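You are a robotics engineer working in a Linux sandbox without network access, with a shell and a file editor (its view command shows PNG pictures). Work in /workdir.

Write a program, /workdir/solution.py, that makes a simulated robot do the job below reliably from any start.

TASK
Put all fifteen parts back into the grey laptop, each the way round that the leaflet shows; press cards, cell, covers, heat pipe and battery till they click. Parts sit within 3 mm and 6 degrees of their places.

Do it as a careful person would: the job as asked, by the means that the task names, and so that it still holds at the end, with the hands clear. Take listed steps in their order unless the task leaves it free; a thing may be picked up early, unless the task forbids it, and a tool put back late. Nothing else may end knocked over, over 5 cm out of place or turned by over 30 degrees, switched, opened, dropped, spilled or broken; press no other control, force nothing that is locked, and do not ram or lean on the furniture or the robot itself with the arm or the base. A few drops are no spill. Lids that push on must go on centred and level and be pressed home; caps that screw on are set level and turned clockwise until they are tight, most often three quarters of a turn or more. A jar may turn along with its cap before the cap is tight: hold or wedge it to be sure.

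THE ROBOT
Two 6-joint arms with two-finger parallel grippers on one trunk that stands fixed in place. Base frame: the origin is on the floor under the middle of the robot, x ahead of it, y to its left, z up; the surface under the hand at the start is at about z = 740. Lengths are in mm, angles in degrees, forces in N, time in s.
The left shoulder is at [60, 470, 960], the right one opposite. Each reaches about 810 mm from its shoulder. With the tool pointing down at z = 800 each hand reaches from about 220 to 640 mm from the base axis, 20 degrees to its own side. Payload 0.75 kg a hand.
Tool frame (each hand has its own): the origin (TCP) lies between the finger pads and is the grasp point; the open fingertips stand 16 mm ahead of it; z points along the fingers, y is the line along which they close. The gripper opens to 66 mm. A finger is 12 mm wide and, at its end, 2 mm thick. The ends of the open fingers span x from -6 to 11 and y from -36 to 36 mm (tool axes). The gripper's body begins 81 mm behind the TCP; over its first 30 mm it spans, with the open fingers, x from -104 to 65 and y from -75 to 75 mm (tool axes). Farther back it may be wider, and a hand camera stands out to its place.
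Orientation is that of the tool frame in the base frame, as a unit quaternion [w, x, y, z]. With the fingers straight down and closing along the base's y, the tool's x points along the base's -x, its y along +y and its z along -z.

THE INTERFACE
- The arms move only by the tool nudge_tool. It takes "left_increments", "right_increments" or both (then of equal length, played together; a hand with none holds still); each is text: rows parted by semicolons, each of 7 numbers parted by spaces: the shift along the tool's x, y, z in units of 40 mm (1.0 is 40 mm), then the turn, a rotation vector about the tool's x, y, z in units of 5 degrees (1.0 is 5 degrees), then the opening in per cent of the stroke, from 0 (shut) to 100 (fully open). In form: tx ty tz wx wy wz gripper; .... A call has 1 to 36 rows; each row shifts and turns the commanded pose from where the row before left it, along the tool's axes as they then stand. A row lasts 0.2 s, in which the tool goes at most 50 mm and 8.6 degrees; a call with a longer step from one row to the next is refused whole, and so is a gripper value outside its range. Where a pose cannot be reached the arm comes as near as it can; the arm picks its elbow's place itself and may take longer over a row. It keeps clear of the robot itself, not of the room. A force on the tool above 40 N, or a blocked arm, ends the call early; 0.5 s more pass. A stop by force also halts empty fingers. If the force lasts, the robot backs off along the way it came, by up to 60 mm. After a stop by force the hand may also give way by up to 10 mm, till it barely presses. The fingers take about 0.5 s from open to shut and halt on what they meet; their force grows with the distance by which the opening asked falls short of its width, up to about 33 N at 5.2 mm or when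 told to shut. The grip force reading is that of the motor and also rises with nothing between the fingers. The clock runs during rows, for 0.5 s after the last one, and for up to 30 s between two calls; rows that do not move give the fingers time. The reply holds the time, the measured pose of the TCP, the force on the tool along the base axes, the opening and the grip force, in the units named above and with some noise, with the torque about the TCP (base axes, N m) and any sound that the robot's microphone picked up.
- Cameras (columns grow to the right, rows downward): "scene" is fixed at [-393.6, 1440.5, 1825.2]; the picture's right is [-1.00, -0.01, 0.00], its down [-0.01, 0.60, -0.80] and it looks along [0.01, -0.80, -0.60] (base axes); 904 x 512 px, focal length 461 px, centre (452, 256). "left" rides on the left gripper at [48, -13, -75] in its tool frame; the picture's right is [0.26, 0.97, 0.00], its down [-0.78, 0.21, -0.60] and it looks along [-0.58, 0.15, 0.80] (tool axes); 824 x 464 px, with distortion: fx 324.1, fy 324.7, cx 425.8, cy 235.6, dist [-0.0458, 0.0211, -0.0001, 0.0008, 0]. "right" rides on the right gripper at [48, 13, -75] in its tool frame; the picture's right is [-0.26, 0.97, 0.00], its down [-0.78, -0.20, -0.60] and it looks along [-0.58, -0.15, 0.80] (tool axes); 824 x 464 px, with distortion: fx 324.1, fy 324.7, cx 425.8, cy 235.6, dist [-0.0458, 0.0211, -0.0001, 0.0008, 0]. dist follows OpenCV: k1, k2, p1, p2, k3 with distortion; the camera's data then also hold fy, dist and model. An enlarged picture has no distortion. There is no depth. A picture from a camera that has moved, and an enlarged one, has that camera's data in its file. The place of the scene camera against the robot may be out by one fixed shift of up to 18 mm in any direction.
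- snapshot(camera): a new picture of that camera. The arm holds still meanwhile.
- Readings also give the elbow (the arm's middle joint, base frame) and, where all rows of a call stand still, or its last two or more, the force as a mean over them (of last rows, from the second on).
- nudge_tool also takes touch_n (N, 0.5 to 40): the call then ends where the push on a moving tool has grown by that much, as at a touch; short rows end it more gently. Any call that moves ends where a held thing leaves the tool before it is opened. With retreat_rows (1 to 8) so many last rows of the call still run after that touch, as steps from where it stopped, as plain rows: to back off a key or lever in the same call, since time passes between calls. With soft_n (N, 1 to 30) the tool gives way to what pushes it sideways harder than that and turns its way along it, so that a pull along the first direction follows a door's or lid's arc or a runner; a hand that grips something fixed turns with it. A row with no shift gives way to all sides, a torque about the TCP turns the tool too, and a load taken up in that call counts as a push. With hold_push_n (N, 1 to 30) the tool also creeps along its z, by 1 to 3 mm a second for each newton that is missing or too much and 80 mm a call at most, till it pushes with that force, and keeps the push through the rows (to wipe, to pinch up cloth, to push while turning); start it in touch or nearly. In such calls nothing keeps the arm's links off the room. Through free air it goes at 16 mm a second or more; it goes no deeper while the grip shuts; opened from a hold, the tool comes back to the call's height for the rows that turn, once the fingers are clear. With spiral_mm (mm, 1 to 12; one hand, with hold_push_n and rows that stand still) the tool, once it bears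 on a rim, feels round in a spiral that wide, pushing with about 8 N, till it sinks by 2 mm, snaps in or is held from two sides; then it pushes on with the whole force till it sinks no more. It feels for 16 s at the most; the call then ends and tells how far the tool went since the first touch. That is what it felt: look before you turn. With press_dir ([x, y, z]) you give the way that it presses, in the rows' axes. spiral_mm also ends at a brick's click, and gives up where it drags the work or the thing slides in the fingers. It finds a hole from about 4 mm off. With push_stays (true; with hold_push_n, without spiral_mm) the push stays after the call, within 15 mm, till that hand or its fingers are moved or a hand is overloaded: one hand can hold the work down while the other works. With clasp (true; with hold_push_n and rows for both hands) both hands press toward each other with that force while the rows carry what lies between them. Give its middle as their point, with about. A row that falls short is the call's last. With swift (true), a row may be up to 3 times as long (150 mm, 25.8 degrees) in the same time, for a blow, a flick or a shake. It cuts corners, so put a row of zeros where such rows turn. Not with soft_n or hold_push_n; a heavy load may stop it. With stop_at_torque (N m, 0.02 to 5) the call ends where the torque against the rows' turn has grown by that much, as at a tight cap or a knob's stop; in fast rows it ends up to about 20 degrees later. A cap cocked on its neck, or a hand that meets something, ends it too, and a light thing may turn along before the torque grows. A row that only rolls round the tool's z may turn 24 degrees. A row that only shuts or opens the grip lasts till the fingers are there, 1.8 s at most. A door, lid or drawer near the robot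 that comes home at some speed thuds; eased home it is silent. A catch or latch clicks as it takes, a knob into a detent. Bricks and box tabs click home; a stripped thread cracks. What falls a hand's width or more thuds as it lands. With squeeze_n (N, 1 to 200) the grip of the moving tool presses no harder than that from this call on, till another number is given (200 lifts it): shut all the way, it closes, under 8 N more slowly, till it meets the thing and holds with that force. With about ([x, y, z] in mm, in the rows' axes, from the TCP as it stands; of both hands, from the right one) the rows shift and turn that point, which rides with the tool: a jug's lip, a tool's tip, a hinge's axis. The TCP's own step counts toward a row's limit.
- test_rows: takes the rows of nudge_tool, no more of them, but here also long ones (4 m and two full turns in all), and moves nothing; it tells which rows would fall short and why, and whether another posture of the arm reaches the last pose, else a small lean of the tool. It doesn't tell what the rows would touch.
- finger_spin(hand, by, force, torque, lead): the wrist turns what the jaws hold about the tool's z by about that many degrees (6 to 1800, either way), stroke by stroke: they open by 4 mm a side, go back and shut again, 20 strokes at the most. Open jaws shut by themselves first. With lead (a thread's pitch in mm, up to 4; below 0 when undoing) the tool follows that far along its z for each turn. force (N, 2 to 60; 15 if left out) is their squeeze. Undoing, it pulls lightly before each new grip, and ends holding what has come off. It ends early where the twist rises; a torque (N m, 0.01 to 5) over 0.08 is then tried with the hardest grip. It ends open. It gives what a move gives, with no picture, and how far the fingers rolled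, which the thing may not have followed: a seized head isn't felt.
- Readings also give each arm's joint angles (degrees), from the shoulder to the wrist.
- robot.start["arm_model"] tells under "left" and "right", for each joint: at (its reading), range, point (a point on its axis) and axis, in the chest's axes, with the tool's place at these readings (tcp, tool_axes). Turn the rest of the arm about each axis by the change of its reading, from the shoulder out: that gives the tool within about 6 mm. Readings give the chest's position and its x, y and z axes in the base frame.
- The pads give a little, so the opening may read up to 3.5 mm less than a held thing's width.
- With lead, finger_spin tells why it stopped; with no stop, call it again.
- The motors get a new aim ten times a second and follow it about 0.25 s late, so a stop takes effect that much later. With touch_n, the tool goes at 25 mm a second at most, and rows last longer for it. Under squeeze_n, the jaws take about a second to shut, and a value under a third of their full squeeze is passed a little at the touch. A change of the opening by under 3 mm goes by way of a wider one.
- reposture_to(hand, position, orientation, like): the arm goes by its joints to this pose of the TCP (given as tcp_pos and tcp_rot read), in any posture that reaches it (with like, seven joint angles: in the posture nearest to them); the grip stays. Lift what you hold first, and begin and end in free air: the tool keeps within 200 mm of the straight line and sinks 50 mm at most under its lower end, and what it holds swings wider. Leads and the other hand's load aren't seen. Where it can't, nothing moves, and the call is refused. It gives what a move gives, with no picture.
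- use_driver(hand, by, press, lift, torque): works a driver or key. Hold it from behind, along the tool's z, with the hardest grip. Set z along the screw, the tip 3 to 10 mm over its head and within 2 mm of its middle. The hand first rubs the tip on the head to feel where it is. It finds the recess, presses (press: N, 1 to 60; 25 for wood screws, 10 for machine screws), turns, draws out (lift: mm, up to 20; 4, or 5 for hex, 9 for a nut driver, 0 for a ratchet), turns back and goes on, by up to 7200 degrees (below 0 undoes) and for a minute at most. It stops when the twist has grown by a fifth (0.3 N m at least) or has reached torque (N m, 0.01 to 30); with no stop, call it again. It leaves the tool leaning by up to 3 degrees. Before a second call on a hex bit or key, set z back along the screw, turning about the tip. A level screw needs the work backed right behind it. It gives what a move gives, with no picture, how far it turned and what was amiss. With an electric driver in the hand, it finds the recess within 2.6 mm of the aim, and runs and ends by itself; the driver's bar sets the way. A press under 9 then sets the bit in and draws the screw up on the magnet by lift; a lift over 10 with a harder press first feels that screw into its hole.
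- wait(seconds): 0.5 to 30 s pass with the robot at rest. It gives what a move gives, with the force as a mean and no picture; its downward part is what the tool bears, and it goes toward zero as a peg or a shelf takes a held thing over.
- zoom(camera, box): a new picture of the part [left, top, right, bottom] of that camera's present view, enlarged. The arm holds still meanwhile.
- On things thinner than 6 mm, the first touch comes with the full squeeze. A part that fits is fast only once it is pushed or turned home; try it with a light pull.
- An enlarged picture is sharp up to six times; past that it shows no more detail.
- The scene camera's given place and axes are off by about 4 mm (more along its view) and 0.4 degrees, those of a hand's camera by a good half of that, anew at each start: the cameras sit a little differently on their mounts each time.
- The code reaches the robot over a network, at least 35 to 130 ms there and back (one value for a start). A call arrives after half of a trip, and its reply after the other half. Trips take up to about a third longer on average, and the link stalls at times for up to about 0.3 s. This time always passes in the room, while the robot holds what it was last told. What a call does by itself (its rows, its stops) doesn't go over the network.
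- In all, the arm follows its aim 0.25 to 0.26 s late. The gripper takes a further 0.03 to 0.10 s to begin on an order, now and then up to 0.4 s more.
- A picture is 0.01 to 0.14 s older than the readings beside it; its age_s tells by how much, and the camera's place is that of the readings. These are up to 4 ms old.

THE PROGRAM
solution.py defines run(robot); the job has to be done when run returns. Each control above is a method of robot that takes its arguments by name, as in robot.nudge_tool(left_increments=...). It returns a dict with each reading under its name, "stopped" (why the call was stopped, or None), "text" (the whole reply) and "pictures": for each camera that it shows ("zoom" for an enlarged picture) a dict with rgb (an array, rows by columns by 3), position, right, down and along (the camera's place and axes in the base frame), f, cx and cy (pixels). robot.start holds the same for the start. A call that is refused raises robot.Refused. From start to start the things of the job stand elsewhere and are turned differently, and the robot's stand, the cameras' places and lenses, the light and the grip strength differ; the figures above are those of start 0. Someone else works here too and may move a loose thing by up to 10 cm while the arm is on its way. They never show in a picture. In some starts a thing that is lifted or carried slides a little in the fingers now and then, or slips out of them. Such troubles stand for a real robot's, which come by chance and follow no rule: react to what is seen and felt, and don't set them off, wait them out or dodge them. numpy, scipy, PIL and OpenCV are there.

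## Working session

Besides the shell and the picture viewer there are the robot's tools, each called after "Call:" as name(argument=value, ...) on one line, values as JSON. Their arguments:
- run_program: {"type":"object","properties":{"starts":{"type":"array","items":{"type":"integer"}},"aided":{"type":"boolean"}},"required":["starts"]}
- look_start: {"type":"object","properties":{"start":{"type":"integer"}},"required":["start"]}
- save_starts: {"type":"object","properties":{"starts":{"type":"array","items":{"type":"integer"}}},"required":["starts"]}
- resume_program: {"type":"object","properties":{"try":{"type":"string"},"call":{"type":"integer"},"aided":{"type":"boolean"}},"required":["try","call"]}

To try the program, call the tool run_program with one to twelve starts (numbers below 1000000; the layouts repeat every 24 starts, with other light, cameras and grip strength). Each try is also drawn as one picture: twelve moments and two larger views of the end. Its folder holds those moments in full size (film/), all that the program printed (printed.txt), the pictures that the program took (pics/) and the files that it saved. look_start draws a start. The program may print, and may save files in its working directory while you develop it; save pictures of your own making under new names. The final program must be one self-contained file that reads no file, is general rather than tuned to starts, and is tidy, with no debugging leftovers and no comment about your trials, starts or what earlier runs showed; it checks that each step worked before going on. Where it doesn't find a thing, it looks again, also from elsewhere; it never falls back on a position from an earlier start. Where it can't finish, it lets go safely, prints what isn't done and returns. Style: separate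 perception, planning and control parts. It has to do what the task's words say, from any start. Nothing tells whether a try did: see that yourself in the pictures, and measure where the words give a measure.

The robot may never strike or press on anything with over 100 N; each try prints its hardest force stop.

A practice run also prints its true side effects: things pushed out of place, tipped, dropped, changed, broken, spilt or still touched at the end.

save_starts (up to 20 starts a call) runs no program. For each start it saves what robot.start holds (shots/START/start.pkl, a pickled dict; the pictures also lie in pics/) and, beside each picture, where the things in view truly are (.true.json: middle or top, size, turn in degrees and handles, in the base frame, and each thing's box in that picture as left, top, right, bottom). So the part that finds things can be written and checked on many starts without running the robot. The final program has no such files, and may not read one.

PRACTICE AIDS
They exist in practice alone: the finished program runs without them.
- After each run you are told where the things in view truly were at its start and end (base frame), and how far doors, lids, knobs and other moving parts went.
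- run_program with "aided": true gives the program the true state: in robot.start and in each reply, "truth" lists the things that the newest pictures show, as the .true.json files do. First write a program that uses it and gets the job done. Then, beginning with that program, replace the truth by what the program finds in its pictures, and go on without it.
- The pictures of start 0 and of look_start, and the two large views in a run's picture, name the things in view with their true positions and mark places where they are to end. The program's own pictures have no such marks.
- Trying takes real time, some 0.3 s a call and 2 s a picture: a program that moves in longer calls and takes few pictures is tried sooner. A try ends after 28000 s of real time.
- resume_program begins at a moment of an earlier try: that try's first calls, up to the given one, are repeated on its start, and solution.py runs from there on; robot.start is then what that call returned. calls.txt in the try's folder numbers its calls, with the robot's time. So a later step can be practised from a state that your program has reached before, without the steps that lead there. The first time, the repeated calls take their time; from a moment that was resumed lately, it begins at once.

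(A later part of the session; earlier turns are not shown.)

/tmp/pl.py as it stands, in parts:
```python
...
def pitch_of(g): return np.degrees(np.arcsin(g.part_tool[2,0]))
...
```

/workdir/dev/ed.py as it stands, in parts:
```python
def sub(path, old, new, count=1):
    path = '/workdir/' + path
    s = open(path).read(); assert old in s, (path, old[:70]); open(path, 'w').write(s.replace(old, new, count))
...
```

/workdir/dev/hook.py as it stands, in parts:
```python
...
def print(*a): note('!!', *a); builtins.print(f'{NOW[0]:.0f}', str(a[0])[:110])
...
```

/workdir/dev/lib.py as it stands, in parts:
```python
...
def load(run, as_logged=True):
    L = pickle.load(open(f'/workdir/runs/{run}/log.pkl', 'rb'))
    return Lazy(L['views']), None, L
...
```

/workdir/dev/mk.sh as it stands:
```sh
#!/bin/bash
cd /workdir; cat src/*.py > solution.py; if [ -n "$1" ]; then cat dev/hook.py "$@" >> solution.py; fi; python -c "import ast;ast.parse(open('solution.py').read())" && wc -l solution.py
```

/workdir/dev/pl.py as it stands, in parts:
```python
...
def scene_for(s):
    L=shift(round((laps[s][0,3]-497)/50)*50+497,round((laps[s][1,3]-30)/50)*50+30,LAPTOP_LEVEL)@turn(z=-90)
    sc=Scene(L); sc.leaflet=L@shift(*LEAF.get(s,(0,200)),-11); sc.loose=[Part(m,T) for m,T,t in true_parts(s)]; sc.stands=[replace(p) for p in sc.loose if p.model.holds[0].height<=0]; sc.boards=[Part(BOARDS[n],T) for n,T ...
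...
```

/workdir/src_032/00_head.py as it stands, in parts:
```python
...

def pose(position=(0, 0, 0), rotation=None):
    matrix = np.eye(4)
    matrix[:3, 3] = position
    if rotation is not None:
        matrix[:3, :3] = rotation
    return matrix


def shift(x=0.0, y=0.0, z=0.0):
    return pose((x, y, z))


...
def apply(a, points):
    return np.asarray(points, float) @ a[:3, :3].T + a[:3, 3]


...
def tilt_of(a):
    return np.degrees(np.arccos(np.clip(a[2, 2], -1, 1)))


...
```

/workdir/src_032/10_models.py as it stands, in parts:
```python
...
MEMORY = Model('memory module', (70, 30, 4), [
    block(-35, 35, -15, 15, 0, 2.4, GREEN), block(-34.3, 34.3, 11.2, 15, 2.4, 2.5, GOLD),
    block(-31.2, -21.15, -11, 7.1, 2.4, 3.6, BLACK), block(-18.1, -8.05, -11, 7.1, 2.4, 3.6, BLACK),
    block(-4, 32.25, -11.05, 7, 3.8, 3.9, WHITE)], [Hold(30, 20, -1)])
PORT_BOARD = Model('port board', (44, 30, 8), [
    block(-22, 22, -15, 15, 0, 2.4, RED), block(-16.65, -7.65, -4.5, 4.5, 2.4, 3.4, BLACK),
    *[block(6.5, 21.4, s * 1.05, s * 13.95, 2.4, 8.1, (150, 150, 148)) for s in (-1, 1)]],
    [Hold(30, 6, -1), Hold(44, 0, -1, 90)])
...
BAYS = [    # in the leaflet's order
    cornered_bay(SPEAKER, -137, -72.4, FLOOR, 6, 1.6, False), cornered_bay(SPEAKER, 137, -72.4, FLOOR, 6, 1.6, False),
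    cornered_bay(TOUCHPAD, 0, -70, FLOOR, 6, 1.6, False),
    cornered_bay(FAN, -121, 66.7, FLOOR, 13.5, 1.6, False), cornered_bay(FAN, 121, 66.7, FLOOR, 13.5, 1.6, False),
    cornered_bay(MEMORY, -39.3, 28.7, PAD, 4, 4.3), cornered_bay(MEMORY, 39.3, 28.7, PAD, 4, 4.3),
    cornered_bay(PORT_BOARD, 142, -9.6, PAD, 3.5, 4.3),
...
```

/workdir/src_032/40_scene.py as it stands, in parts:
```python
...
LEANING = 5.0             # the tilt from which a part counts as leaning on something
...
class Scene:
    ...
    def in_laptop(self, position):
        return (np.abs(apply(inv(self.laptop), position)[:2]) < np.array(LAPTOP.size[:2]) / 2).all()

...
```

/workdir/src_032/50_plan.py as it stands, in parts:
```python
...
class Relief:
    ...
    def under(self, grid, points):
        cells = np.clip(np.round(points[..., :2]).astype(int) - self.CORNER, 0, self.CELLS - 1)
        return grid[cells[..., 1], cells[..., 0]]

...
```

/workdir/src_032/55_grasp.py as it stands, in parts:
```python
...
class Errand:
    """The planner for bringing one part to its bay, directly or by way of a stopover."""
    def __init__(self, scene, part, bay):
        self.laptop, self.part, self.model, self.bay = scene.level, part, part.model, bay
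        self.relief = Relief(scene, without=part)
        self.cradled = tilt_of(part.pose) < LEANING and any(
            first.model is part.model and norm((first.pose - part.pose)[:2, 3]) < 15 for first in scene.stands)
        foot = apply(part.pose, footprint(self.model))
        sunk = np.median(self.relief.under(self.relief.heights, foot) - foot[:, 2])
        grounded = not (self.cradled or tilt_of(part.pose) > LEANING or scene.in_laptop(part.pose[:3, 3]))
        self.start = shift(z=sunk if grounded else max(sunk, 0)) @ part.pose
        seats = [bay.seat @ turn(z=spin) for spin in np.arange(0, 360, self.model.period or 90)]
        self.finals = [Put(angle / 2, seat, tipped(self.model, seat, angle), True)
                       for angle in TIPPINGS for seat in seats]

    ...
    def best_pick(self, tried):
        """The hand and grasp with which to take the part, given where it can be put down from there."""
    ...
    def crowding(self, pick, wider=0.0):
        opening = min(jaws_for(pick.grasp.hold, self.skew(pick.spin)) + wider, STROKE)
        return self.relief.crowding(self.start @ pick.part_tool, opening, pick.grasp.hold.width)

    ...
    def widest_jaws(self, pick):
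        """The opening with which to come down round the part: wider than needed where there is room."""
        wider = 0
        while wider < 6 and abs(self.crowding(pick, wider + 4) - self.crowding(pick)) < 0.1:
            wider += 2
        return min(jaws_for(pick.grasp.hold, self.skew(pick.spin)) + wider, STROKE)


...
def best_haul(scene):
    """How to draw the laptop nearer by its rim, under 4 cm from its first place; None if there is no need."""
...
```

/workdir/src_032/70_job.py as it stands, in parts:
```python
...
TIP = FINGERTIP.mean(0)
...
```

View /tmp/c.png

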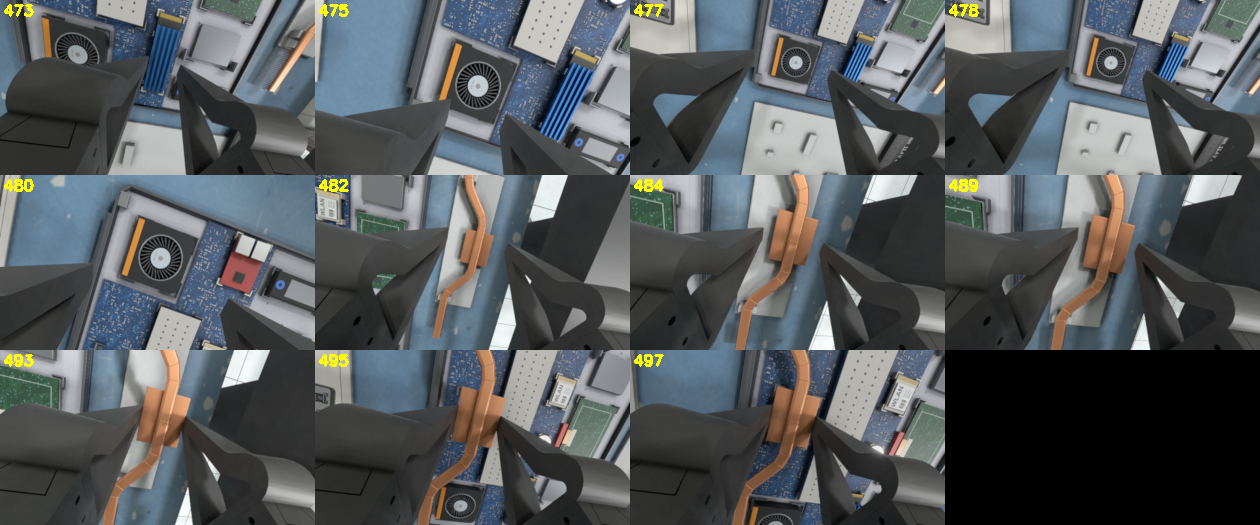

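```bash
cd /workdir; export OMP_NUM_THREADS=1; cat > /tmp/e.py <<'EOF'
exec(open('/workdir/dev/ed.py').read())
g = 'src/55_grasp.py'
sub(g, '''        sunk = np.median(self.relief.under(self.relief.heights, foot) - foot[:, 2])
        grounded = not (self.cradled or tilt_of(part.pose) > LEANING or scene.in_laptop(part.pose[:3, 3]))
        self.start = shift(z=sunk if grounded else max(sunk, 0)) @ part.pose
''', '''        depths = self.relief.under(self.relief.heights, foot) - foot[:, 2]
        sunk = np.median(depths)
        if scene.in_laptop(part.pose[:3, 3]):
            sunk = np.clip(0, sunk, depths.max())
        elif self.cradled or tilt_of(part.pose) > LEANING:
            sunk = max(sunk, 0)
        self.start = shift(z=sunk) @ part.pose
''')
sub(g, '''        wider = 0
        while wider < 6 and abs(self.crowding(pick, wider + 4) - self.crowding(pick)) < 0.1:
''', '''        wider, usual = 0, self.crowding(pick)
        while wider < 6 and all(abs(self.crowding(pick, wider + spare) - usual) < 0.1 for spare in (4, 10)):
''')
EOF
python /tmp/e.py; cat > /tmp/t.py <<'EOF'
exec(open('/workdir/dev/pl.py').read().split("if __name__")[0])
for s, model, bay, where in ((4, PORT_BOARD, 7, (72, -70, 3.8)), (3, MEMORY, 5, (80, -70, 3.3)), (3, MEMORY, 5, (-24, -70, 3.0)), (13, MEMORY, 5, (80, -70, 4.5))):
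    sc = scene_for(s); h = best_haul(sc)
    if h: sc.laptop = h.move @ sc.laptop
    for b in BAYS[:bay]:
        sc.loose.remove(next(p for p in sc.loose if p.model is b.model)); sc.seated[b] = b.seat
    p = next(p for p in sc.loose if p.model is model); p.pose = sc.level @ shift(*where)
    E = Errand(sc, p, BAYS[bay]); k = E.best_pick([])
    print(s, model.name, E.start[2, 3], k.side, round(k.cost, 1), pitch_of(k.part_tool).round(), apply(k.part_tool, TIP).round(), E.widest_jaws(k), [round(float(E.crowding(k, w)), 1) for w in range(0, 16, 2)])
EOF
SRC=/workdir/src_032 python /tmp/t.py; python /tmp/t.py
```

```text
4 port board 755.0999999999999 right 1.9 27.0 [-3.  0.  1.] 45.0 [0.5, 0.5, 0.5, 0.5, 0.5, 0.5, 0.0, 0.0]
3 memory module 754.5999999999999 left 3.1 32.0 [-16.   0.   2.] 45.0 [0.0, 0.0, 0.0, 0.0, 0.0, 0.0, 0.0, 0.0]
3 memory module 754.3 left 1.2 32.0 [4. 0. 2.] 45.0 [0.0, 0.0, 0.0, 0.0, 0.0, 0.0, 0.0, 0.0]
13 memory module 755.8 left 0.0 14.0 [2. 0. 0.] 45.0 [0.0, 0.0, 0.0, 0.0, 0.0, 0.0, 0.0, 0.0]
4 port board 753.7000122070312 right 3.8 27.0 [-3.  0.  1.] 41.0 [2.4, 2.4, 2.4, 2.4, 2.4, 2.4, 8.7, 8.7]
3 memory module 753.7000122070312 left 3.6 35.0 [-16.   0.   2.] 43.0 [0.4, 0.4, 0.4, 0.4, 0.4, 0.4, 0.4, 0.0]
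3 memory module 752.7999877929688 left 1.7 32.0 [4. 0. 2.] 45.0 [0.5, 0.5, 0.5, 0.5, 0.5, 0.5, 0.5, 0.5]
13 memory module 753.7000122070312 left 2.3 14.0 [-18.   0.   0.] 41.0 [0.7, 0.7, 0.7, 0.7, 0.7, 0.7, 0.0, 0.0]
```

```bash
cd /workdir; dev/mk.sh; python dev/lint.py | grep -v "unused local"; cp -r src src_033; cp solution.py dev/solution_033.py
```

```text
2173 solution.py
unused {'BLUE', 'run'}
unknown attrs set()
long lines []
```

Call:
run_program(starts=[155,156,157,158,159,160,161,162,163,164,165,172])

```text
start 155: the program ran to its end; ended at 695 s after 501 calls; force stops 0; side effects: none; picture: runs/033_start155/film.png
truly, at the start (base frame, mm): laptop touchpad middle [410.0, 442.0, 754.0], turned -105.0 degrees; laptop speaker middle [564.0, 375.0, 750.0], turned 71.0 degrees; laptop speaker middle [224.0, -265.0, 748.0], turned -80.0 degrees; cooling fan middle [379.0, 326.0, 749.0], turned -101.0 degrees; cooling fan middle [605.0, -395.0, 744.0], turned -101.0 degrees; green memory module middle [368.0, -233.0, 754.0], turned -88.0 degrees; green memory module middle [368.0, -337.0, 754.0], turned -92.0 degrees; black drive card middle [488.0, 424.0, 754.0], turned -103.0 degrees; white wireless card middle [517.0, 273.0, 754.0], turned -105.0 degrees; clock cell middle [534.0, 336.0, 754.0], turned -105.0 degrees; red port board middle [525.0, -285.0, 756.0], turned -87.0 degrees; copper heat pipe middle [262.0, 43.0, 754.0], turned -83.0 degrees; blue heat spreader middle [459.0, 315.0, 754.0], turned -107.0 degrees; perforated shield middle [305.0, -248.0, 749.0], turned 86.0 degrees; slim battery middle [275.0, 375.0, 749.0], turned 78.0 degrees; pipe rest middle [268.0, 44.0, 747.0], turned -83.0 degrees
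truly, at the end (base frame, mm): laptop touchpad middle [375.0, 30.0, 751.0], turned -90.0 degrees; laptop speaker middle [372.0, 166.0, 754.0], turned -90.0 degrees; laptop speaker middle [372.0, -106.0, 754.0], turned 90.0 degrees; cooling fan middle [510.0, 150.0, 753.0], turned -90.0 degrees; cooling fan middle [511.0, -90.0, 753.0], turned -90.0 degrees; black drive card middle [429.0, 134.0, 755.0], turned -90.0 degrees; red port board middle [435.0, -111.0, 758.0], turned -90.0 degrees; copper heat pipe middle [529.0, 30.0, 755.0], turned -90.0 degrees; blue heat spreader middle [429.0, 138.0, 760.0], turned -90.0 degrees; perforated shield middle [473.0, 30.0, 755.0], turned -90.0 degrees; slim battery middle [375.0, 30.0, 759.0], turned -90.0 degrees; wide parts board middle [430.0, 380.0, 746.0], turned -105.0 degrees; narrow parts board middle [400.0, -285.0, 746.0], turned -90.0 degrees; folded blue t-shirt middle [425.0, 843.0, 769.0], turned -89.0 degrees; folded grey t-shirt middle [421.0, 833.0, 749.0], turned -91.0 degrees; green touchpad middle [455.0, -830.0, 754.0], turned -87.0 degrees
shield: stopped in row 15 (right hand): the held thing left the tool; the commanded pose is now the measured one
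all fifteen parts are fitted

start 156: the program ran to its end; ended at 680 s after 507 calls; force stops 0; side effects: none; picture: runs/033_start156/film.png
truly, at the start (base frame, mm): laptop touchpad middle [415.0, 460.0, 754.0], turned -90.0 degrees; laptop speaker middle [597.0, 521.0, 750.0], turned -47.0 degrees; laptop speaker middle [581.0, -211.0, 750.0], turned -65.0 degrees; cooling fan middle [714.0, 381.0, 744.0], turned -100.0 degrees; cooling fan middle [501.0, -407.0, 747.0], turned -90.0 degrees; green memory module middle [496.0, -221.0, 754.0], turned -92.0 degrees; green memory module middle [489.0, -325.0, 754.0], turned -96.0 degrees; black drive card middle [495.0, 463.0, 754.0], turned -88.0 degrees; white wireless card middle [562.0, 325.0, 754.0], turned -90.0 degrees; clock cell middle [562.0, 390.0, 754.0], turned -90.0 degrees; red port board middle [649.0, -284.0, 756.0], turned -91.0 degrees; copper heat pipe middle [320.0, 101.0, 754.0], turned -91.0 degrees; blue heat spreader middle [495.0, 350.0, 754.0], turned -92.0 degrees; perforated shield middle [410.0, -211.0, 749.0], turned 77.0 degrees; slim battery middle [309.0, 466.0, 749.0], turned 84.0 degrees; pipe rest middle [326.0, 101.0, 747.0], turned -91.0 degrees
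truly, at the end (base frame, mm): laptop touchpad middle [424.0, 80.0, 751.0], turned -90.0 degrees; laptop speaker middle [422.0, 217.0, 754.0], turned 90.0 degrees; laptop speaker middle [422.0, -56.0, 754.0], turned -90.0 degrees; cooling fan middle [560.0, 200.0, 753.0], turned -90.0 degrees; cooling fan middle [560.0, -40.0, 753.0], turned -90.0 degrees; black drive card middle [478.0, 184.0, 755.0], turned -90.0 degrees; white wireless card middle [478.0, 34.0, 755.0], turned -90.0 degrees; clock cell middle [478.0, 94.0, 755.0], turned 76.0 degrees; red port board middle [484.0, -61.0, 758.0], turned -89.0 degrees; copper heat pipe middle [578.0, 80.0, 755.0], turned -90.0 degrees; blue heat spreader middle [478.0, 188.0, 760.0], turned -90.0 degrees; perforated shield middle [522.0, 80.0, 755.0], turned 90.0 degrees; slim battery middle [424.0, 80.0, 759.0], turned -90.0 degrees; wide parts board middle [450.0, 405.0, 746.0], turned -90.0 degrees; touchpad bracket middle [415.0, -780.0, 756.0], turned -92.0 degrees; parts board middle [460.0, -780.0, 746.0], turned -90.0 degrees
all fifteen parts are fitted

start 157: the program ran to its end; ended at 832 s after 614 calls; force stops 0; side effects: none; picture: runs/033_start157/film.png
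truly, at the start (base frame, mm): laptop touchpad middle [453.0, 507.0, 754.0], turned -90.0 degrees; laptop speaker middle [637.0, 632.0, 745.0], turned 19.0 degrees; laptop speaker middle [558.0, -276.0, 750.0], turned 158.0 degrees; cooling fan middle [448.0, 410.0, 749.0], turned 168.0 degrees; cooling fan middle [662.0, -313.0, 749.0], turned -86.0 degrees; green memory module middle [516.0, -140.0, 754.0], turned -92.0 degrees; green memory module middle [508.0, -243.0, 754.0], turned -96.0 degrees; black drive card middle [533.0, 509.0, 754.0], turned -88.0 degrees; white wireless card middle [599.0, 370.0, 754.0], turned -90.0 degrees; clock cell middle [599.0, 435.0, 754.0], turned -90.0 degrees; red port board middle [669.0, -203.0, 756.0], turned -91.0 degrees; copper heat pipe middle [349.0, 117.0, 754.0], turned -93.0 degrees; blue heat spreader middle [532.0, 396.0, 754.0], turned -92.0 degrees; perforated shield middle [435.0, -155.0, 749.0], turned 97.0 degrees; slim battery middle [346.0, 431.0, 749.0], turned 106.0 degrees; pipe rest middle [355.0, 116.0, 747.0], turned -93.0 degrees
truly, at the end (base frame, mm): laptop touchpad middle [448.0, 155.0, 751.0], turned -91.0 degrees; laptop speaker middle [447.0, 291.0, 754.0], turned -91.0 degrees; laptop speaker middle [444.0, 19.0, 754.0], turned 89.0 degrees; cooling fan middle [585.0, 274.0, 753.0], turned -91.0 degrees; cooling fan middle [582.0, 34.0, 753.0], turned -90.0 degrees; black drive card middle [503.0, 259.0, 755.0], turned -91.0 degrees; white wireless card middle [501.0, 109.0, 755.0], turned -91.0 degrees; clock cell middle [502.0, 169.0, 755.0], turned -104.0 degrees; red port board middle [506.0, 14.0, 758.0], turned -91.0 degrees; copper heat pipe middle [602.0, 154.0, 755.0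], turned -91.0 degrees; blue heat spreader middle [503.0, 263.0, 760.0], turned -90.0 degrees; perforated shield middle [546.0, 154.0, 755.0], turned 89.0 degrees; slim battery middle [448.0, 155.0, 759.0], turned -91.0 degrees; wide parts board middle [488.0, 451.0, 746.0], turned -90.0 degrees; touchpad bracket middle [465.0, -730.0, 756.0], turned -92.0 degrees; parts board middle [510.0, -730.0, 746.0], turned -90.0 degrees
the fan seems to have shifted
all fifteen parts are fitted

start 158: the program ran to its end; ended at 858 s after 595 calls; force stops 0; side effects: none; picture: runs/033_start158/film.png
truly, at the start (base frame, mm): laptop touchpad middle [465.0, 360.0, 754.0], turned -90.0 degrees; laptop speaker middle [587.0, 471.0, 745.0], turned -85.0 degrees; laptop speaker middle [478.0, -497.0, 748.0], turned -144.0 degrees; cooling fan middle [664.0, 236.0, 749.0], turned 2.0 degrees; cooling fan middle [582.0, -460.0, 749.0], turned 179.0 degrees; green memory module middle [489.0, -314.0, 754.0], turned -91.0 degrees; green memory module middle [484.0, -418.0, 754.0], turned -95.0 degrees; black drive card middle [545.0, 363.0, 754.0], turned -88.0 degrees; white wireless card middle [612.0, 225.0, 754.0], turned -90.0 degrees; clock cell middle [612.0, 290.0, 754.0], turned -90.0 degrees; red port board middle [643.0, -374.0, 756.0], turned -90.0 degrees; copper heat pipe middle [355.0, -36.0, 754.0], turned -95.0 degrees; blue heat spreader middle [545.0, 250.0, 754.0], turned -92.0 degrees; perforated shield middle [364.0, -290.0, 749.0], turned -75.0 degrees; slim battery middle [344.0, 263.0, 749.0], turned -89.0 degrees; wide parts board middle [500.0, 305.0, 746.0], turned -90.0 degrees
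truly, at the end (base frame, mm): laptop touchpad middle [447.0, -46.0, 751.0], turned -89.0 degrees; laptop speaker middle [444.0, 90.0, 754.0], turned 90.0 degrees; laptop speaker middle [446.0, -183.0, 754.0], turned 91.0 degrees; cooling fan middle [582.0, 75.0, 753.0], turned -89.0 degrees; cooling fan middle [585.0, -165.0, 753.0], turned -89.0 degrees; black drive card middle [501.0, 58.0, 755.0], turned -90.0 degrees; white wireless card middle [502.0, -92.0, 755.0], turned -88.0 degrees; clock cell middle [501.0, -32.0, 755.0], turned -167.0 degrees; red port board middle [509.0, -187.0, 758.0], turned -88.0 degrees; copper heat pipe middle [602.0, -45.0, 755.0], turned -90.0 degrees; blue heat spreader middle [501.0, 62.0, 760.0], turned -90.0 degrees; perforated shield middle [546.0, -45.0, 755.0], turned -89.0 degrees; slim battery middle [448.0, -46.0, 759.0], turned -90.0 degrees; narrow parts board middle [518.0, -368.0, 746.0], turned -93.0 degrees; wide parts board middle [500.0, 305.0, 746.0], turned -90.0 degrees; folded blue t-shirt middle [525.0, 793.0, 769.0], turned -89.0 degrees
speaker: the speaker is no longer where it was
clock cell: stopped in row 4 (left hand): the held thing left the tool; the commanded pose is now the measured one
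all fifteen parts are fitted

start 159: the program ran to its end; ended at 996 s after 755 calls; force stops 0; side effects: none; picture: runs/033_start159/film.png
truly, at the start (base frame, mm): laptop touchpad middle [415.0, 460.0, 754.0], turned -90.0 degrees; laptop speaker middle [679.0, 346.0, 745.0], turned 78.0 degrees; laptop speaker middle [287.0, -264.0, 748.0], turned -143.0 degrees; cooling fan middle [399.0, 306.0, 749.0], turned -19.0 degrees; cooling fan middle [562.0, -164.0, 749.0], turned -124.0 degrees; green memory module middle [422.0, -226.0, 754.0], turned -77.0 degrees; green memory module middle [442.0, -328.0, 754.0], turned -81.0 degrees; black drive card middle [495.0, 463.0, 754.0], turned -88.0 degrees; white wireless card middle [562.0, 325.0, 754.0], turned -90.0 degrees; clock cell middle [562.0, 390.0, 754.0], turned -90.0 degrees; red port board middle [586.0, -246.0, 756.0], turned -76.0 degrees; copper heat pipe middle [314.0, 94.0, 754.0], turned -88.0 degrees; blue heat spreader middle [495.0, 350.0, 754.0], turned -92.0 degrees; perforated shield middle [586.0, -347.0, 749.0], turned 156.0 degrees; slim battery middle [282.0, 457.0, 748.0], turned -87.0 degrees; wide parts board middle [450.0, 405.0, 746.0], turned -90.0 degrees
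truly, at the end (base frame, mm): laptop touchpad middle [424.0, 80.0, 751.0], turned -90.0 degrees; laptop speaker middle [422.0, 216.0, 754.0], turned -90.0 degrees; laptop speaker middle [422.0, -56.0, 754.0], turned 90.0 degrees; cooling fan middle [560.0, 200.0, 753.0], turned -90.0 degrees; cooling fan middle [560.0, -40.0, 753.0], turned -90.0 degrees; black drive card middle [478.0, 184.0, 755.0], turned -90.0 degrees; white wireless card middle [478.0, 34.0, 755.0], turned -88.0 degrees; clock cell middle [478.0, 94.0, 755.0], turned 96.0 degrees; red port board middle [484.0, -61.0, 758.0], turned -91.0 degrees; copper heat pipe middle [578.0, 80.0, 755.0], turned -90.0 degrees; blue heat spreader middle [478.0, 188.0, 760.0], turned -91.0 degrees; perforated shield middle [522.0, 80.0, 755.0], turned -90.0 degrees; slim battery middle [424.0, 80.0, 759.0], turned -90.0 degrees; wide parts board middle [450.0, 405.0, 746.0], turned -90.0 degrees; touchpad bracket middle [415.0, -780.0, 756.0], turned -92.0 degrees; parts board middle [460.0, -780.0, 746.0], turned -90.0 degrees
the fan seems to have shifted
all fifteen parts are fitted

start 160: the program ran to its end; ended at 2351 s after 1642 calls; force stops 0; side effects: none; picture: runs/033_start160/film.png
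truly, at the start (base frame, mm): laptop touchpad middle [358.0, 402.0, 754.0], turned -88.0 degrees; laptop speaker middle [282.0, 515.0, 745.0], turned -57.0 degrees; laptop speaker middle [213.0, -217.0, 748.0], turned 158.0 degrees; cooling fan middle [696.0, 237.0, 744.0], turned 52.0 degrees; cooling fan middle [610.0, -224.0, 744.0], turned 169.0 degrees; green memory module middle [355.0, -242.0, 754.0], turned -88.0 degrees; green memory module middle [355.0, -346.0, 754.0], turned -92.0 degrees; black drive card middle [438.0, 408.0, 754.0], turned -86.0 degrees; white wireless card middle [510.0, 273.0, 754.0], turned -88.0 degrees; clock cell middle [507.0, 338.0, 754.0], turned -88.0 degrees; red port board middle [512.0, -295.0, 756.0], turned -87.0 degrees; copper heat pipe middle [255.0, 41.0, 754.0], turned -84.0 degrees; blue heat spreader middle [442.0, 295.0, 754.0], turned -90.0 degrees; perforated shield middle [264.0, -390.0, 749.0], turned -82.0 degrees; slim battery middle [275.0, 344.0, 749.0], turned -88.0 degrees; wide parts board middle [395.0, 348.0, 746.0], turned -88.0 degrees
truly, at the end (base frame, mm): laptop touchpad middle [373.0, 31.0, 751.0], turned -90.0 degrees; laptop speaker middle [372.0, 167.0, 754.0], turned 90.0 degrees; laptop speaker middle [372.0, -105.0, 754.0], turned 90.0 degrees; cooling fan middle [510.0, 150.0, 753.0], turned -90.0 degrees; cooling fan middle [510.0, -89.0, 753.0], turned -90.0 degrees; black drive card middle [428.0, 135.0, 755.0], turned -90.0 degrees; white wireless card middle [428.0, -15.0, 755.0], turned -90.0 degrees; clock cell middle [428.0, 45.0, 755.0], turned -25.0 degrees; red port board middle [434.0, -110.0, 758.0], turned -90.0 degrees; copper heat pipe middle [528.0, 31.0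, 755.0], turned -90.0 degrees; blue heat spreader middle [428.0, 139.0, 760.0], turned -90.0 degrees; perforated shield middle [472.0, 31.0, 756.0], turned -90.0 degrees; slim battery middle [374.0, 31.0, 759.0], turned -90.0 degrees; wide parts board middle [395.0, 348.0, 746.0], turned -88.0 degrees; narrow parts board middle [387.0, -294.0, 746.0], turned -90.0 degrees; folded blue t-shirt middle [425.0, 843.0, 769.0], turned -89.0 degrees
fan: the fan is no longer where it was
battery: the battery is no longer where it was
battery: row 7 (row 7: the arm would meet the robot's body; short by 4.0 mm and 1.0 degrees)
battery: row 7 (row 7: the arm would meet the robot's body; short by 4.0 mm and 1.0 degrees)
battery: the fingers missed the battery
no battery is in sight
not fitted: shield

start 161: the program ran to its end; ended at 863 s after 593 calls; force stops 0; side effects: none; picture: runs/033_start161/film.png
truly, at the start (base frame, mm): laptop touchpad middle [409.0, 300.0, 754.0], turned -93.0 degrees; laptop speaker middle [551.0, 422.0, 745.0], turned 158.0 degrees; laptop speaker middle [394.0, -566.0, 745.0], turned -56.0 degrees; cooling fan middle [414.0, 461.0, 744.0], turned -126.0 degrees; cooling fan middle [533.0, -512.0, 747.0], turned 12.0 degrees; green memory module middle [438.0, -320.0, 754.0], turned -91.0 degrees; green memory module middle [433.0, -424.0, 754.0], turned -95.0 degrees; black drive card middle [489.0, 299.0, 754.0], turned -91.0 degrees; white wireless card middle [549.0, 158.0, 754.0], turned -93.0 degrees; clock cell middle [553.0, 223.0, 754.0], turned -93.0 degrees; red port board middle [593.0, -380.0, 756.0], turned -90.0 degrees; copper heat pipe middle [287.0, -45.0, 754.0], turned -88.0 degrees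; blue heat spreader middle [484.0, 186.0, 754.0], turned -95.0 degrees; perforated shield middle [301.0, -300.0, 747.0], turned -101.0 degrees; slim battery middle [316.0, 256.0, 749.0], turned 74.0 degrees; pipe rest middle [293.0, -45.0, 747.0], turned -88.0 degrees
truly, at the end (base frame, mm): laptop touchpad middle [425.0, -69.0, 751.0], turned -90.0 degrees; laptop speaker middle [423.0, 67.0, 754.0], turned -90.0 degrees; laptop speaker middle [422.0, -205.0, 754.0], turned -90.0 degrees; cooling fan middle [561.0, 50.0, 753.0], turned -90.0 degrees; cooling fan middle [560.0, -190.0, 753.0], turned -90.0 degrees; black drive card middle [479.0, 35.0, 755.0], turned -90.0 degrees; clock cell middle [479.0, -55.0, 755.0], turned -102.0 degrees; red port board middle [485.0, -210.0, 758.0], turned -90.0 degrees; copper heat pipe middle [579.0, -70.0, 755.0], turned -91.0 degrees; blue heat spreader middle [479.0, 39.0, 760.0], turned -91.0 degrees; perforated shield middle [523.0, -69.0, 755.0], turned 90.0 degrees; slim battery middle [425.0, -69.0, 759.0], turned -90.0 degrees; folded blue t-shirt middle [475.0, 743.0, 769.0], turned -89.0 degrees; narrow parts board middle [468.0, -374.0, 746.0], turned -93.0 degrees; folded grey t-shirt middle [471.0, 733.0, 749.0], turned -91.0 degrees; wide parts board middle [442.0, 244.0, 746.0], turned -93.0 degrees
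fan: stopped in row 5 (right hand): the held thing left the tool; the commanded pose is now the measured one
heat pipe: stopped in row 12 (right hand): the held thing left the tool; the commanded pose is now the measured one
battery: stopped in row 17 (left hand): the held thing left the tool; the commanded pose is now the measured one
all fifteen parts are fitted

start 162: the program ran to its end; ended at 743 s after 528 calls; force stops 0; side effects: none; picture: runs/033_start162/film.png
truly, at the start (base frame, mm): laptop touchpad middle [367.0, 467.0, 754.0], turned -96.0 degrees; laptop speaker middle [529.0, 491.0, 750.0], turned 113.0 degrees; laptop speaker middle [498.0, -183.0, 750.0], turned 63.0 degrees; cooling fan middle [565.0, 311.0, 748.0], turned -84.0 degrees; cooling fan middle [713.0, -190.0, 744.0], turned 92.0 degrees; green memory module middle [348.0, -200.0, 754.0], turned -89.0 degrees; green memory module middle [346.0, -304.0, 754.0], turned -93.0 degrees; black drive card middle [447.0, 461.0, 754.0], turned -94.0 degrees; white wireless card middle [499.0, 317.0, 754.0], turned -96.0 degrees; clock cell middle [506.0, 382.0, 754.0], turned -96.0 degrees; red port board middle [504.0, -256.0, 756.0], turned -88.0 degrees; copper heat pipe middle [263.0, 97.0, 754.0], turned -92.0 degrees; blue heat spreader middle [435.0, 349.0, 754.0], turned -98.0 degrees; perforated shield middle [276.0, -375.0, 748.0], turned -85.0 degrees; slim battery middle [277.0, 421.0, 749.0], turned -96.0 degrees; pipe rest middle [269.0, 97.0, 747.0], turned -92.0 degrees
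truly, at the end (base frame, mm): laptop touchpad middle [376.0, 80.0, 751.0], turned -90.0 degrees; laptop speaker middle [373.0, 216.0, 754.0], turned -90.0 degrees; laptop speaker middle [373.0, -57.0, 754.0], turned -90.0 degrees; cooling fan middle [511.0, 200.0, 753.0], turned -90.0 degrees; cooling fan middle [511.0, -40.0, 753.0], turned -90.0 degrees; black drive card middle [429.0, 184.0, 755.0], turned -90.0 degrees; white wireless card middle [430.0, 34.0, 755.0], turned -91.0 degrees; clock cell middle [429.0, 94.0, 755.0], turned -17.0 degrees; red port board middle [436.0, -61.0, 758.0], turned -90.0 degrees; copper heat pipe middle [530.0, 80.0, 755.0], turned -90.0 degrees; blue heat spreader middle [429.0, 188.0, 760.0], turned -90.0 degrees; perforated shield middle [474.0, 80.0, 755.0], turned -90.0 degrees; slim battery middle [376.0, 80.0, 759.0], turned -90.0 degrees; wide parts board middle [396.0, 408.0, 746.0], turned -96.0 degrees; green touchpad middle [455.0, -780.0, 754.0], turned -87.0 degrees; touchpad bracket middle [365.0, -780.0, 756.0], turned -92.0 degrees
all fifteen parts are fitted

start 163: the program ran to its end; ended at 724 s after 548 calls; force stops 0; side effects: none; picture: runs/033_start163/film.png
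truly, at the start (base frame, mm): laptop touchpad middle [496.0, 466.0, 754.0], turned -101.0 degrees; laptop speaker middle [675.0, 168.0, 745.0], turned -164.0 degrees; laptop speaker middle [599.0, -167.0, 745.0], turned 89.0 degrees; cooling fan middle [474.0, 348.0, 749.0], turned -97.0 degrees; cooling fan middle [538.0, -472.0, 748.0], turned 122.0 degrees; green memory module middle [424.0, -267.0, 754.0], turned -100.0 degrees; green memory module middle [403.0, -369.0, 754.0], turned -104.0 degrees; black drive card middle [575.0, 454.0, 754.0], turned -99.0 degrees; white wireless card middle [616.0, 306.0, 754.0], turned -101.0 degrees; clock cell middle [628.0, 370.0, 754.0], turned -101.0 degrees; red port board middle [568.0, -349.0, 756.0], turned -99.0 degrees; copper heat pipe middle [307.0, 52.0, 754.0], turned -83.0 degrees; blue heat spreader middle [555.0, 343.0, 754.0], turned -103.0 degrees; perforated shield middle [322.0, -255.0, 749.0], turned -103.0 degrees; slim battery middle [402.0, 427.0, 749.0], turned -101.0 degrees; wide parts board middle [520.0, 405.0, 746.0], turned -101.0 degrees
truly, at the end (base frame, mm): laptop touchpad middle [425.0, 30.0, 751.0], turned -90.0 degrees; laptop speaker middle [423.0, 166.0, 754.0], turned -90.0 degrees; laptop speaker middle [423.0, -106.0, 754.0], turned -90.0 degrees; cooling fan middle [561.0, 150.0, 753.0], turned -90.0 degrees; cooling fan middle [561.0, -90.0, 753.0], turned -90.0 degrees; black drive card middle [479.0, 134.0, 755.0], turned -90.0 degrees; white wireless card middle [479.0, -16.0, 755.0], turned -90.0 degrees; clock cell middle [479.0, 44.0, 755.0], turned -141.0 degrees; red port board middle [485.0, -111.0, 758.0], turned -90.0 degrees; copper heat pipe middle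 [579.0, 30.0, 755.0], turned -90.0 degrees; blue heat spreader middle [479.0, 138.0, 760.0], turned 90.0 degrees; perforated shield middle [523.0, 30.0, 755.0], turned -90.0 degrees; slim battery middle [425.0, 30.0, 759.0], turned -90.0 degrees; wide parts board middle [520.0, 405.0, 746.0], turned -101.0 degrees; narrow parts board middle [445.0, -324.0, 746.0], turned -102.0 degrees; folded blue t-shirt middle [475.0, 843.0, 769.0], turned -89.0 degrees
all fifteen parts are fitted

start 164: the program ran to its end; ended at 686 s after 485 calls; force stops 0; side effects: none; picture: runs/033_start164/film.png
truly, at the start (base frame, mm): laptop touchpad middle [373.0, 412.0, 754.0], turned -77.0 degrees; laptop speaker middle [539.0, 493.0, 750.0], turned -90.0 degrees; laptop speaker middle [459.0, -256.0, 750.0], turned 155.0 degrees; cooling fan middle [394.0, 307.0, 749.0], turned 28.0 degrees; cooling fan middle [451.0, -458.0, 748.0], turned -179.0 degrees; green memory module middle [388.0, -284.0, 754.0], turned -88.0 degrees; green memory module middle [388.0, -388.0, 754.0], turned -92.0 degrees; black drive card middle [450.0, 433.0, 754.0], turned -75.0 degrees; white wireless card middle [546.0, 313.0, 754.0], turned -77.0 degrees; clock cell middle [532.0, 377.0, 754.0], turned -77.0 degrees; red port board middle [545.0, -338.0, 756.0], turned -87.0 degrees; copper heat pipe middle [265.0, 6.0, 754.0], turned -91.0 degrees; blue heat spreader middle [475.0, 323.0, 754.0], turned -79.0 degrees; perforated shield middle [257.0, -377.0, 748.0], turned 82.0 degrees; slim battery middle [302.0, 340.0, 749.0], turned -77.0 degrees; pipe rest middle [271.0, 6.0, 747.0], turned -91.0 degrees
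truly, at the end (base frame, mm): laptop touchpad middle [375.0, 30.0, 751.0], turned -90.0 degrees; laptop speaker middle [373.0, 166.0, 754.0], turned 90.0 degrees; laptop speaker middle [373.0, -106.0, 754.0], turned 90.0 degrees; cooling fan middle [511.0, 151.0, 753.0], turned -90.0 degrees; cooling fan middle [511.0, -90.0, 753.0], turned -90.0 degrees; black drive card middle [429.0, 134.0, 755.0], turned -90.0 degrees; white wireless card middle [429.0, -16.0, 755.0], turned -90.0 degrees; clock cell middle [429.0, 44.0, 755.0], turned -11.0 degrees; red port board middle [435.0, -111.0, 758.0], turned -90.0 degrees; copper heat pipe middle [529.0, 30.0, 755.0], turned -90.0 degrees; blue heat spreader middle [429.0, 138.0, 760.0], turned 90.0 degrees; perforated shield middle [473.0, 30.0, 755.0], turned -90.0 degrees; slim battery middle [375.0, 30.0, 759.0], turned -90.0 degrees; wide parts board middle [419.0, 366.0, 746.0], turned -77.0 degrees; narrow parts board middle [420.0, -337.0, 746.0], turned -90.0 degrees; touchpad bracket middle [365.0, -830.0, 756.0], turned -92.0 degrees
all fifteen parts are fitted

start 165: the program ran to its end; ended at 850 s after 665 calls; force stops 0; side effects: none; picture: runs/033_start165/film.png
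truly, at the start (base frame, mm): laptop touchpad middle [434.0, 483.0, 754.0], turned -74.0 degrees; laptop speaker middle [618.0, 536.0, 750.0], turned -136.0 degrees; laptop speaker middle [497.0, -179.0, 750.0], turned 109.0 degrees; cooling fan middle [470.0, 391.0, 749.0], turned 46.0 degrees; cooling fan middle [691.0, -272.0, 744.0], turned 84.0 degrees; green memory module middle [418.0, -183.0, 754.0], turned -88.0 degrees; green memory module middle [418.0, -287.0, 754.0], turned -92.0 degrees; black drive card middle [510.0, 507.0, 754.0], turned -72.0 degrees; white wireless card middle [612.0, 393.0, 754.0], turned -74.0 degrees; clock cell middle [595.0, 455.0, 754.0], turned -74.0 degrees; red port board middle [575.0, -235.0, 756.0], turned -87.0 degrees; copper heat pipe middle [317.0, 66.0, 754.0], turned -95.0 degrees; blue heat spreader middle [541.0, 399.0, 754.0], turned -76.0 degrees; perforated shield middle [324.0, -192.0, 749.0], turned 52.0 degrees; slim battery middle [367.0, 407.0, 749.0], turned -74.0 degrees; pipe rest middle [323.0, 65.0, 747.0], turned -95.0 degrees
truly, at the end (base frame, mm): laptop touchpad middle [425.0, 80.0, 751.0], turned -90.0 degrees; laptop speaker middle [422.0, 216.0, 754.0], turned 90.0 degrees; laptop speaker middle [422.0, -56.0, 754.0], turned 90.0 degrees; cooling fan middle [561.0, 200.0, 753.0], turned -90.0 degrees; cooling fan middle [561.0, -40.0, 753.0], turned -90.0 degrees; black drive card middle [479.0, 184.0, 755.0], turned -90.0 degrees; white wireless card middle [479.0, 34.0, 755.0], turned -90.0 degrees; clock cell middle [479.0, 94.0, 755.0], turned -90.0 degrees; red port board middle [485.0, -61.0, 758.0], turned -91.0 degrees; copper heat pipe middle [579.0, 80.0, 755.0], turned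 -90.0 degrees; blue heat spreader middle [479.0, 188.0, 760.0], turned -90.0 degrees; perforated shield middle [523.0, 80.0, 755.0], turned -90.0 degrees; slim battery middle [425.0, 80.0, 759.0], turned -90.0 degrees; wide parts board middle [483.0, 439.0, 746.0], turned -74.0 degrees; touchpad bracket middle [415.0, -780.0, 756.0], turned -92.0 degrees; parts board middle [460.0, -780.0, 746.0], turned -90.0 degrees
all fifteen parts are fitted

start 172: the program ran to its end; ended at 927 s after 671 calls; force stops 1, the hardest at 40 N; side effects: none; picture: runs/033_start172/film.png
truly, at the start (base frame, mm): laptop touchpad middle [495.0, 434.0, 754.0], turned -88.0 degrees; laptop speaker middle [745.0, 446.0, 745.0], turned 139.0 degrees; laptop speaker middle [650.0, -430.0, 750.0], turned 73.0 degrees; cooling fan middle [511.0, 285.0, 749.0], turned -25.0 degrees; cooling fan middle [638.0, -326.0, 749.0], turned -176.0 degrees; green memory module middle [577.0, -279.0, 754.0], turned -84.0 degrees; green memory module middle [585.0, -383.0, 754.0], turned -88.0 degrees; black drive card middle [575.0, 440.0, 754.0], turned -86.0 degrees; white wireless card middle [647.0, 305.0, 754.0], turned -88.0 degrees; clock cell middle [645.0, 370.0, 754.0], turned -88.0 degrees; red port board middle [737.0, -319.0, 756.0], turned -83.0 degrees; copper heat pipe middle [407.0, 33.0, 754.0], turned -96.0 degrees; blue heat spreader middle [579.0, 327.0, 754.0], turned -90.0 degrees; perforated shield middle [468.0, -413.0, 749.0], turned 64.0 degrees; slim battery middle [412.0, 375.0, 749.0], turned -88.0 degrees; pipe rest middle [412.0, 32.0, 747.0], turned -96.0 degrees
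truly, at the end (base frame, mm): laptop touchpad middle [500.0, 57.0, 751.0], turned -90.0 degrees; laptop speaker middle [499.0, 193.0, 754.0], turned 90.0 degrees; laptop speaker middle [496.0, -79.0, 754.0], turned 89.0 degrees; cooling fan middle [637.0, 176.0, 753.0], turned -90.0 degrees; cooling fan middle [634.0, -64.0, 753.0], turned -91.0 degrees; black drive card middle [555.0, 161.0, 755.0], turned -91.0 degrees; white wireless card middle [553.0, 11.0, 755.0], turned -91.0 degrees; clock cell middle [554.0, 71.0, 755.0], turned -129.0 degrees; red port board middle [559.0, -84.0, 758.0], turned -91.0 degrees; copper heat pipe middle [654.0, 56.0, 755.0], turned -91.0 degrees; blue heat spreader middle [555.0, 165.0, 760.0], turned -91.0 degrees; perforated shield middle [598.0, 56.0, 755.0], turned 89.0 degrees; slim battery middle [500.0, 57.0, 759.0], turned -90.0 degrees; wide parts board middle [532.0, 380.0, 746.0], turned -88.0 degrees; touchpad bracket middle [515.0, -830.0, 756.0], turned -92.0 degrees; narrow parts board middle [613.0, -329.0, 746.0], turned -86.0 degrees
heat pipe: stopped in row 1 (left hand): the force on the tool passed its limit at 40 N (the readings are from after the stop); the commanded pose is now the measured one
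all fifteen parts are fitted
```

```bash
cd /workdir; export OMP_NUM_THREADS=1; ls runs/033_start160/pics | grep -c zoom.png; python dev/at.py 033_start160 472 31 756 95 200 700 24
```

```text
452
[240, 242, 251, 254, 265, 279, 281, 292, 295, 303, 317, 319, 325, 338, 340, 343, 346, 361, 363, 370, 373, 384, 427, 429, 433, 436, 449, 464, 467, 469, 472, 475, 477, 480, 485, 491, 496, 499, 510, 520, 522, 524, 527, 530, 532, 534, 536, 546, 550, 558, 569, 571, 573, 577, 580, 583, 585, 588, 591, 600, 609, 613, 615, 618, 622, 624, 626, 638, 649, 659, 662, 664, 668, 672, 674, 676, 686, 694, 697]
```

View /tmp/a.png

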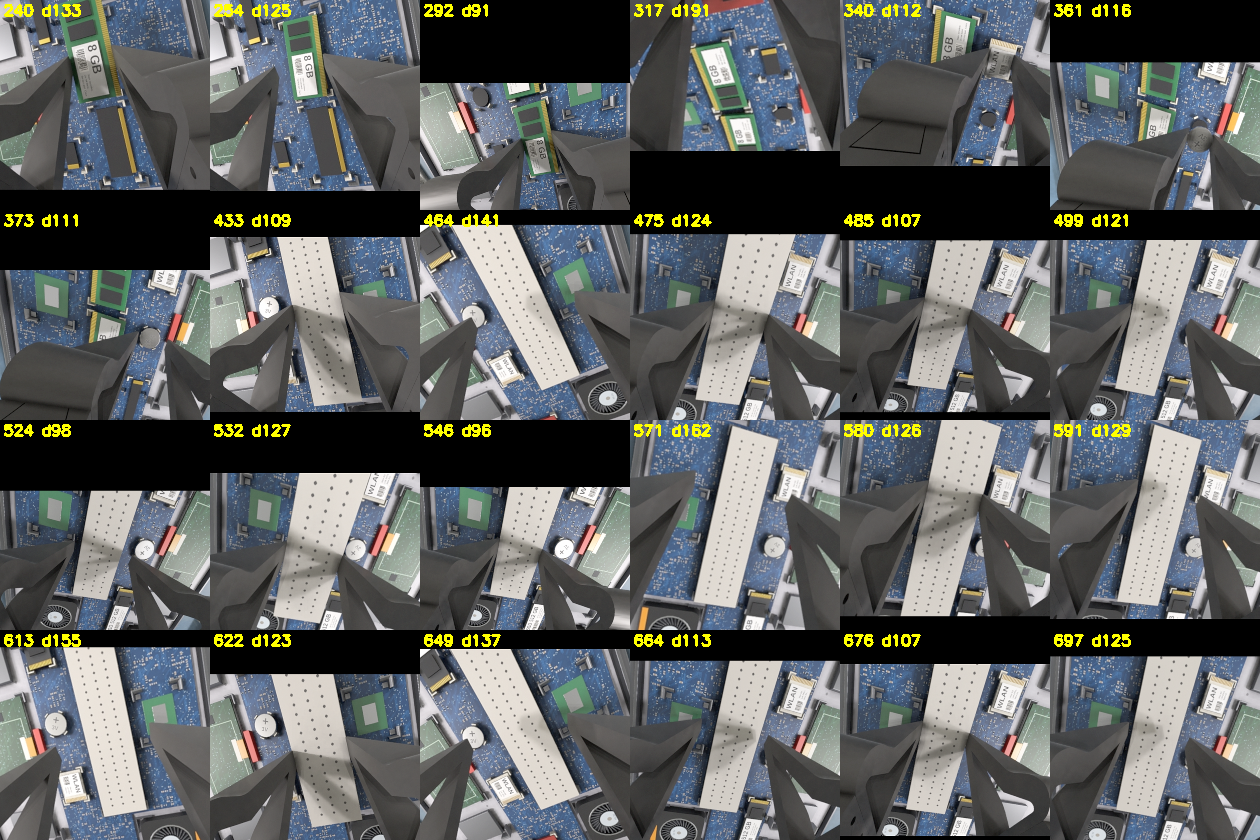

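```bash
cd /workdir; export OMP_NUM_THREADS=1; cat > dev/pick.py <<'EOF'
"pick.py RUN_startN x y z half n1 n2 ... -> /tmp/a.png: large crops of these pictures round a place"
import sys, json, cv2, numpy as np
run = sys.argv[1]; P0 = np.array(sys.argv[2:5], float); half = float(sys.argv[5]); size = 420; tiles = []
for n in sys.argv[6:]:
    f = f'/workdir/runs/{run}/pics/{int(n):03d}_zoom.json'; c = json.load(open(f)); P = P0 - c['position']; d = P @ c['along']
    u = c['f'] * (P @ c['right']) / d + c['cx']; v = c['f'] * (P @ c['down']) / d + c['cy']; s = size / 2 / (half * c['f'] / d)
    t = cv2.warpAffine(cv2.imread(f[:-4] + 'png'), np.array([[s, 0, size / 2 - s * u], [0, s, size / 2 - s * v]]), (size, size), flags=cv2.INTER_CUBIC)
    cv2.putText(t, n, (3, 15), 0, 0.5, (0, 255, 255), 2); tiles.append(t)
while len(tiles) % 3: tiles.append(0 * tiles[0])
cv2.imwrite('/tmp/a.png', np.vstack([np.hstack(tiles[k:k + 3]) for k in range(0, len(tiles), 3)]))
EOF
python dev/pick.py 033_start160 472 31 756 75 254 265 281 295 303 317 363 373 384; sed -n 225,290p runs/033_start160/calls.txt | awk '{printf "%s:%s%s ", $1, substr($4,1,1), ($5?$5:"")}'
```

```text
225:n 226:n 227:n 228:n 229:n 230:n 231:n 232:z 233:n 234:z 235:n 236:z 237:n 238:n 239:z 240:n 241:n 242:n 243:z 244:n 245:z 246:n 247:z 248:n 249:n 250:n 251:n 252:n 253:n 254:n 255:n 256:n 257:z 258:n 259:n 260:z 261:n 262:n 263:n 264:n 265:n 266:n 267:n 268:z 269:n 270:z 271:n 272:z 273:n 274:n 275:z 276:n 277:n 278:n 279:z 280:n 281:z 282:n 283:z 284:n 285:n 286:n 287:n 288:n 289:z 290:n 
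```

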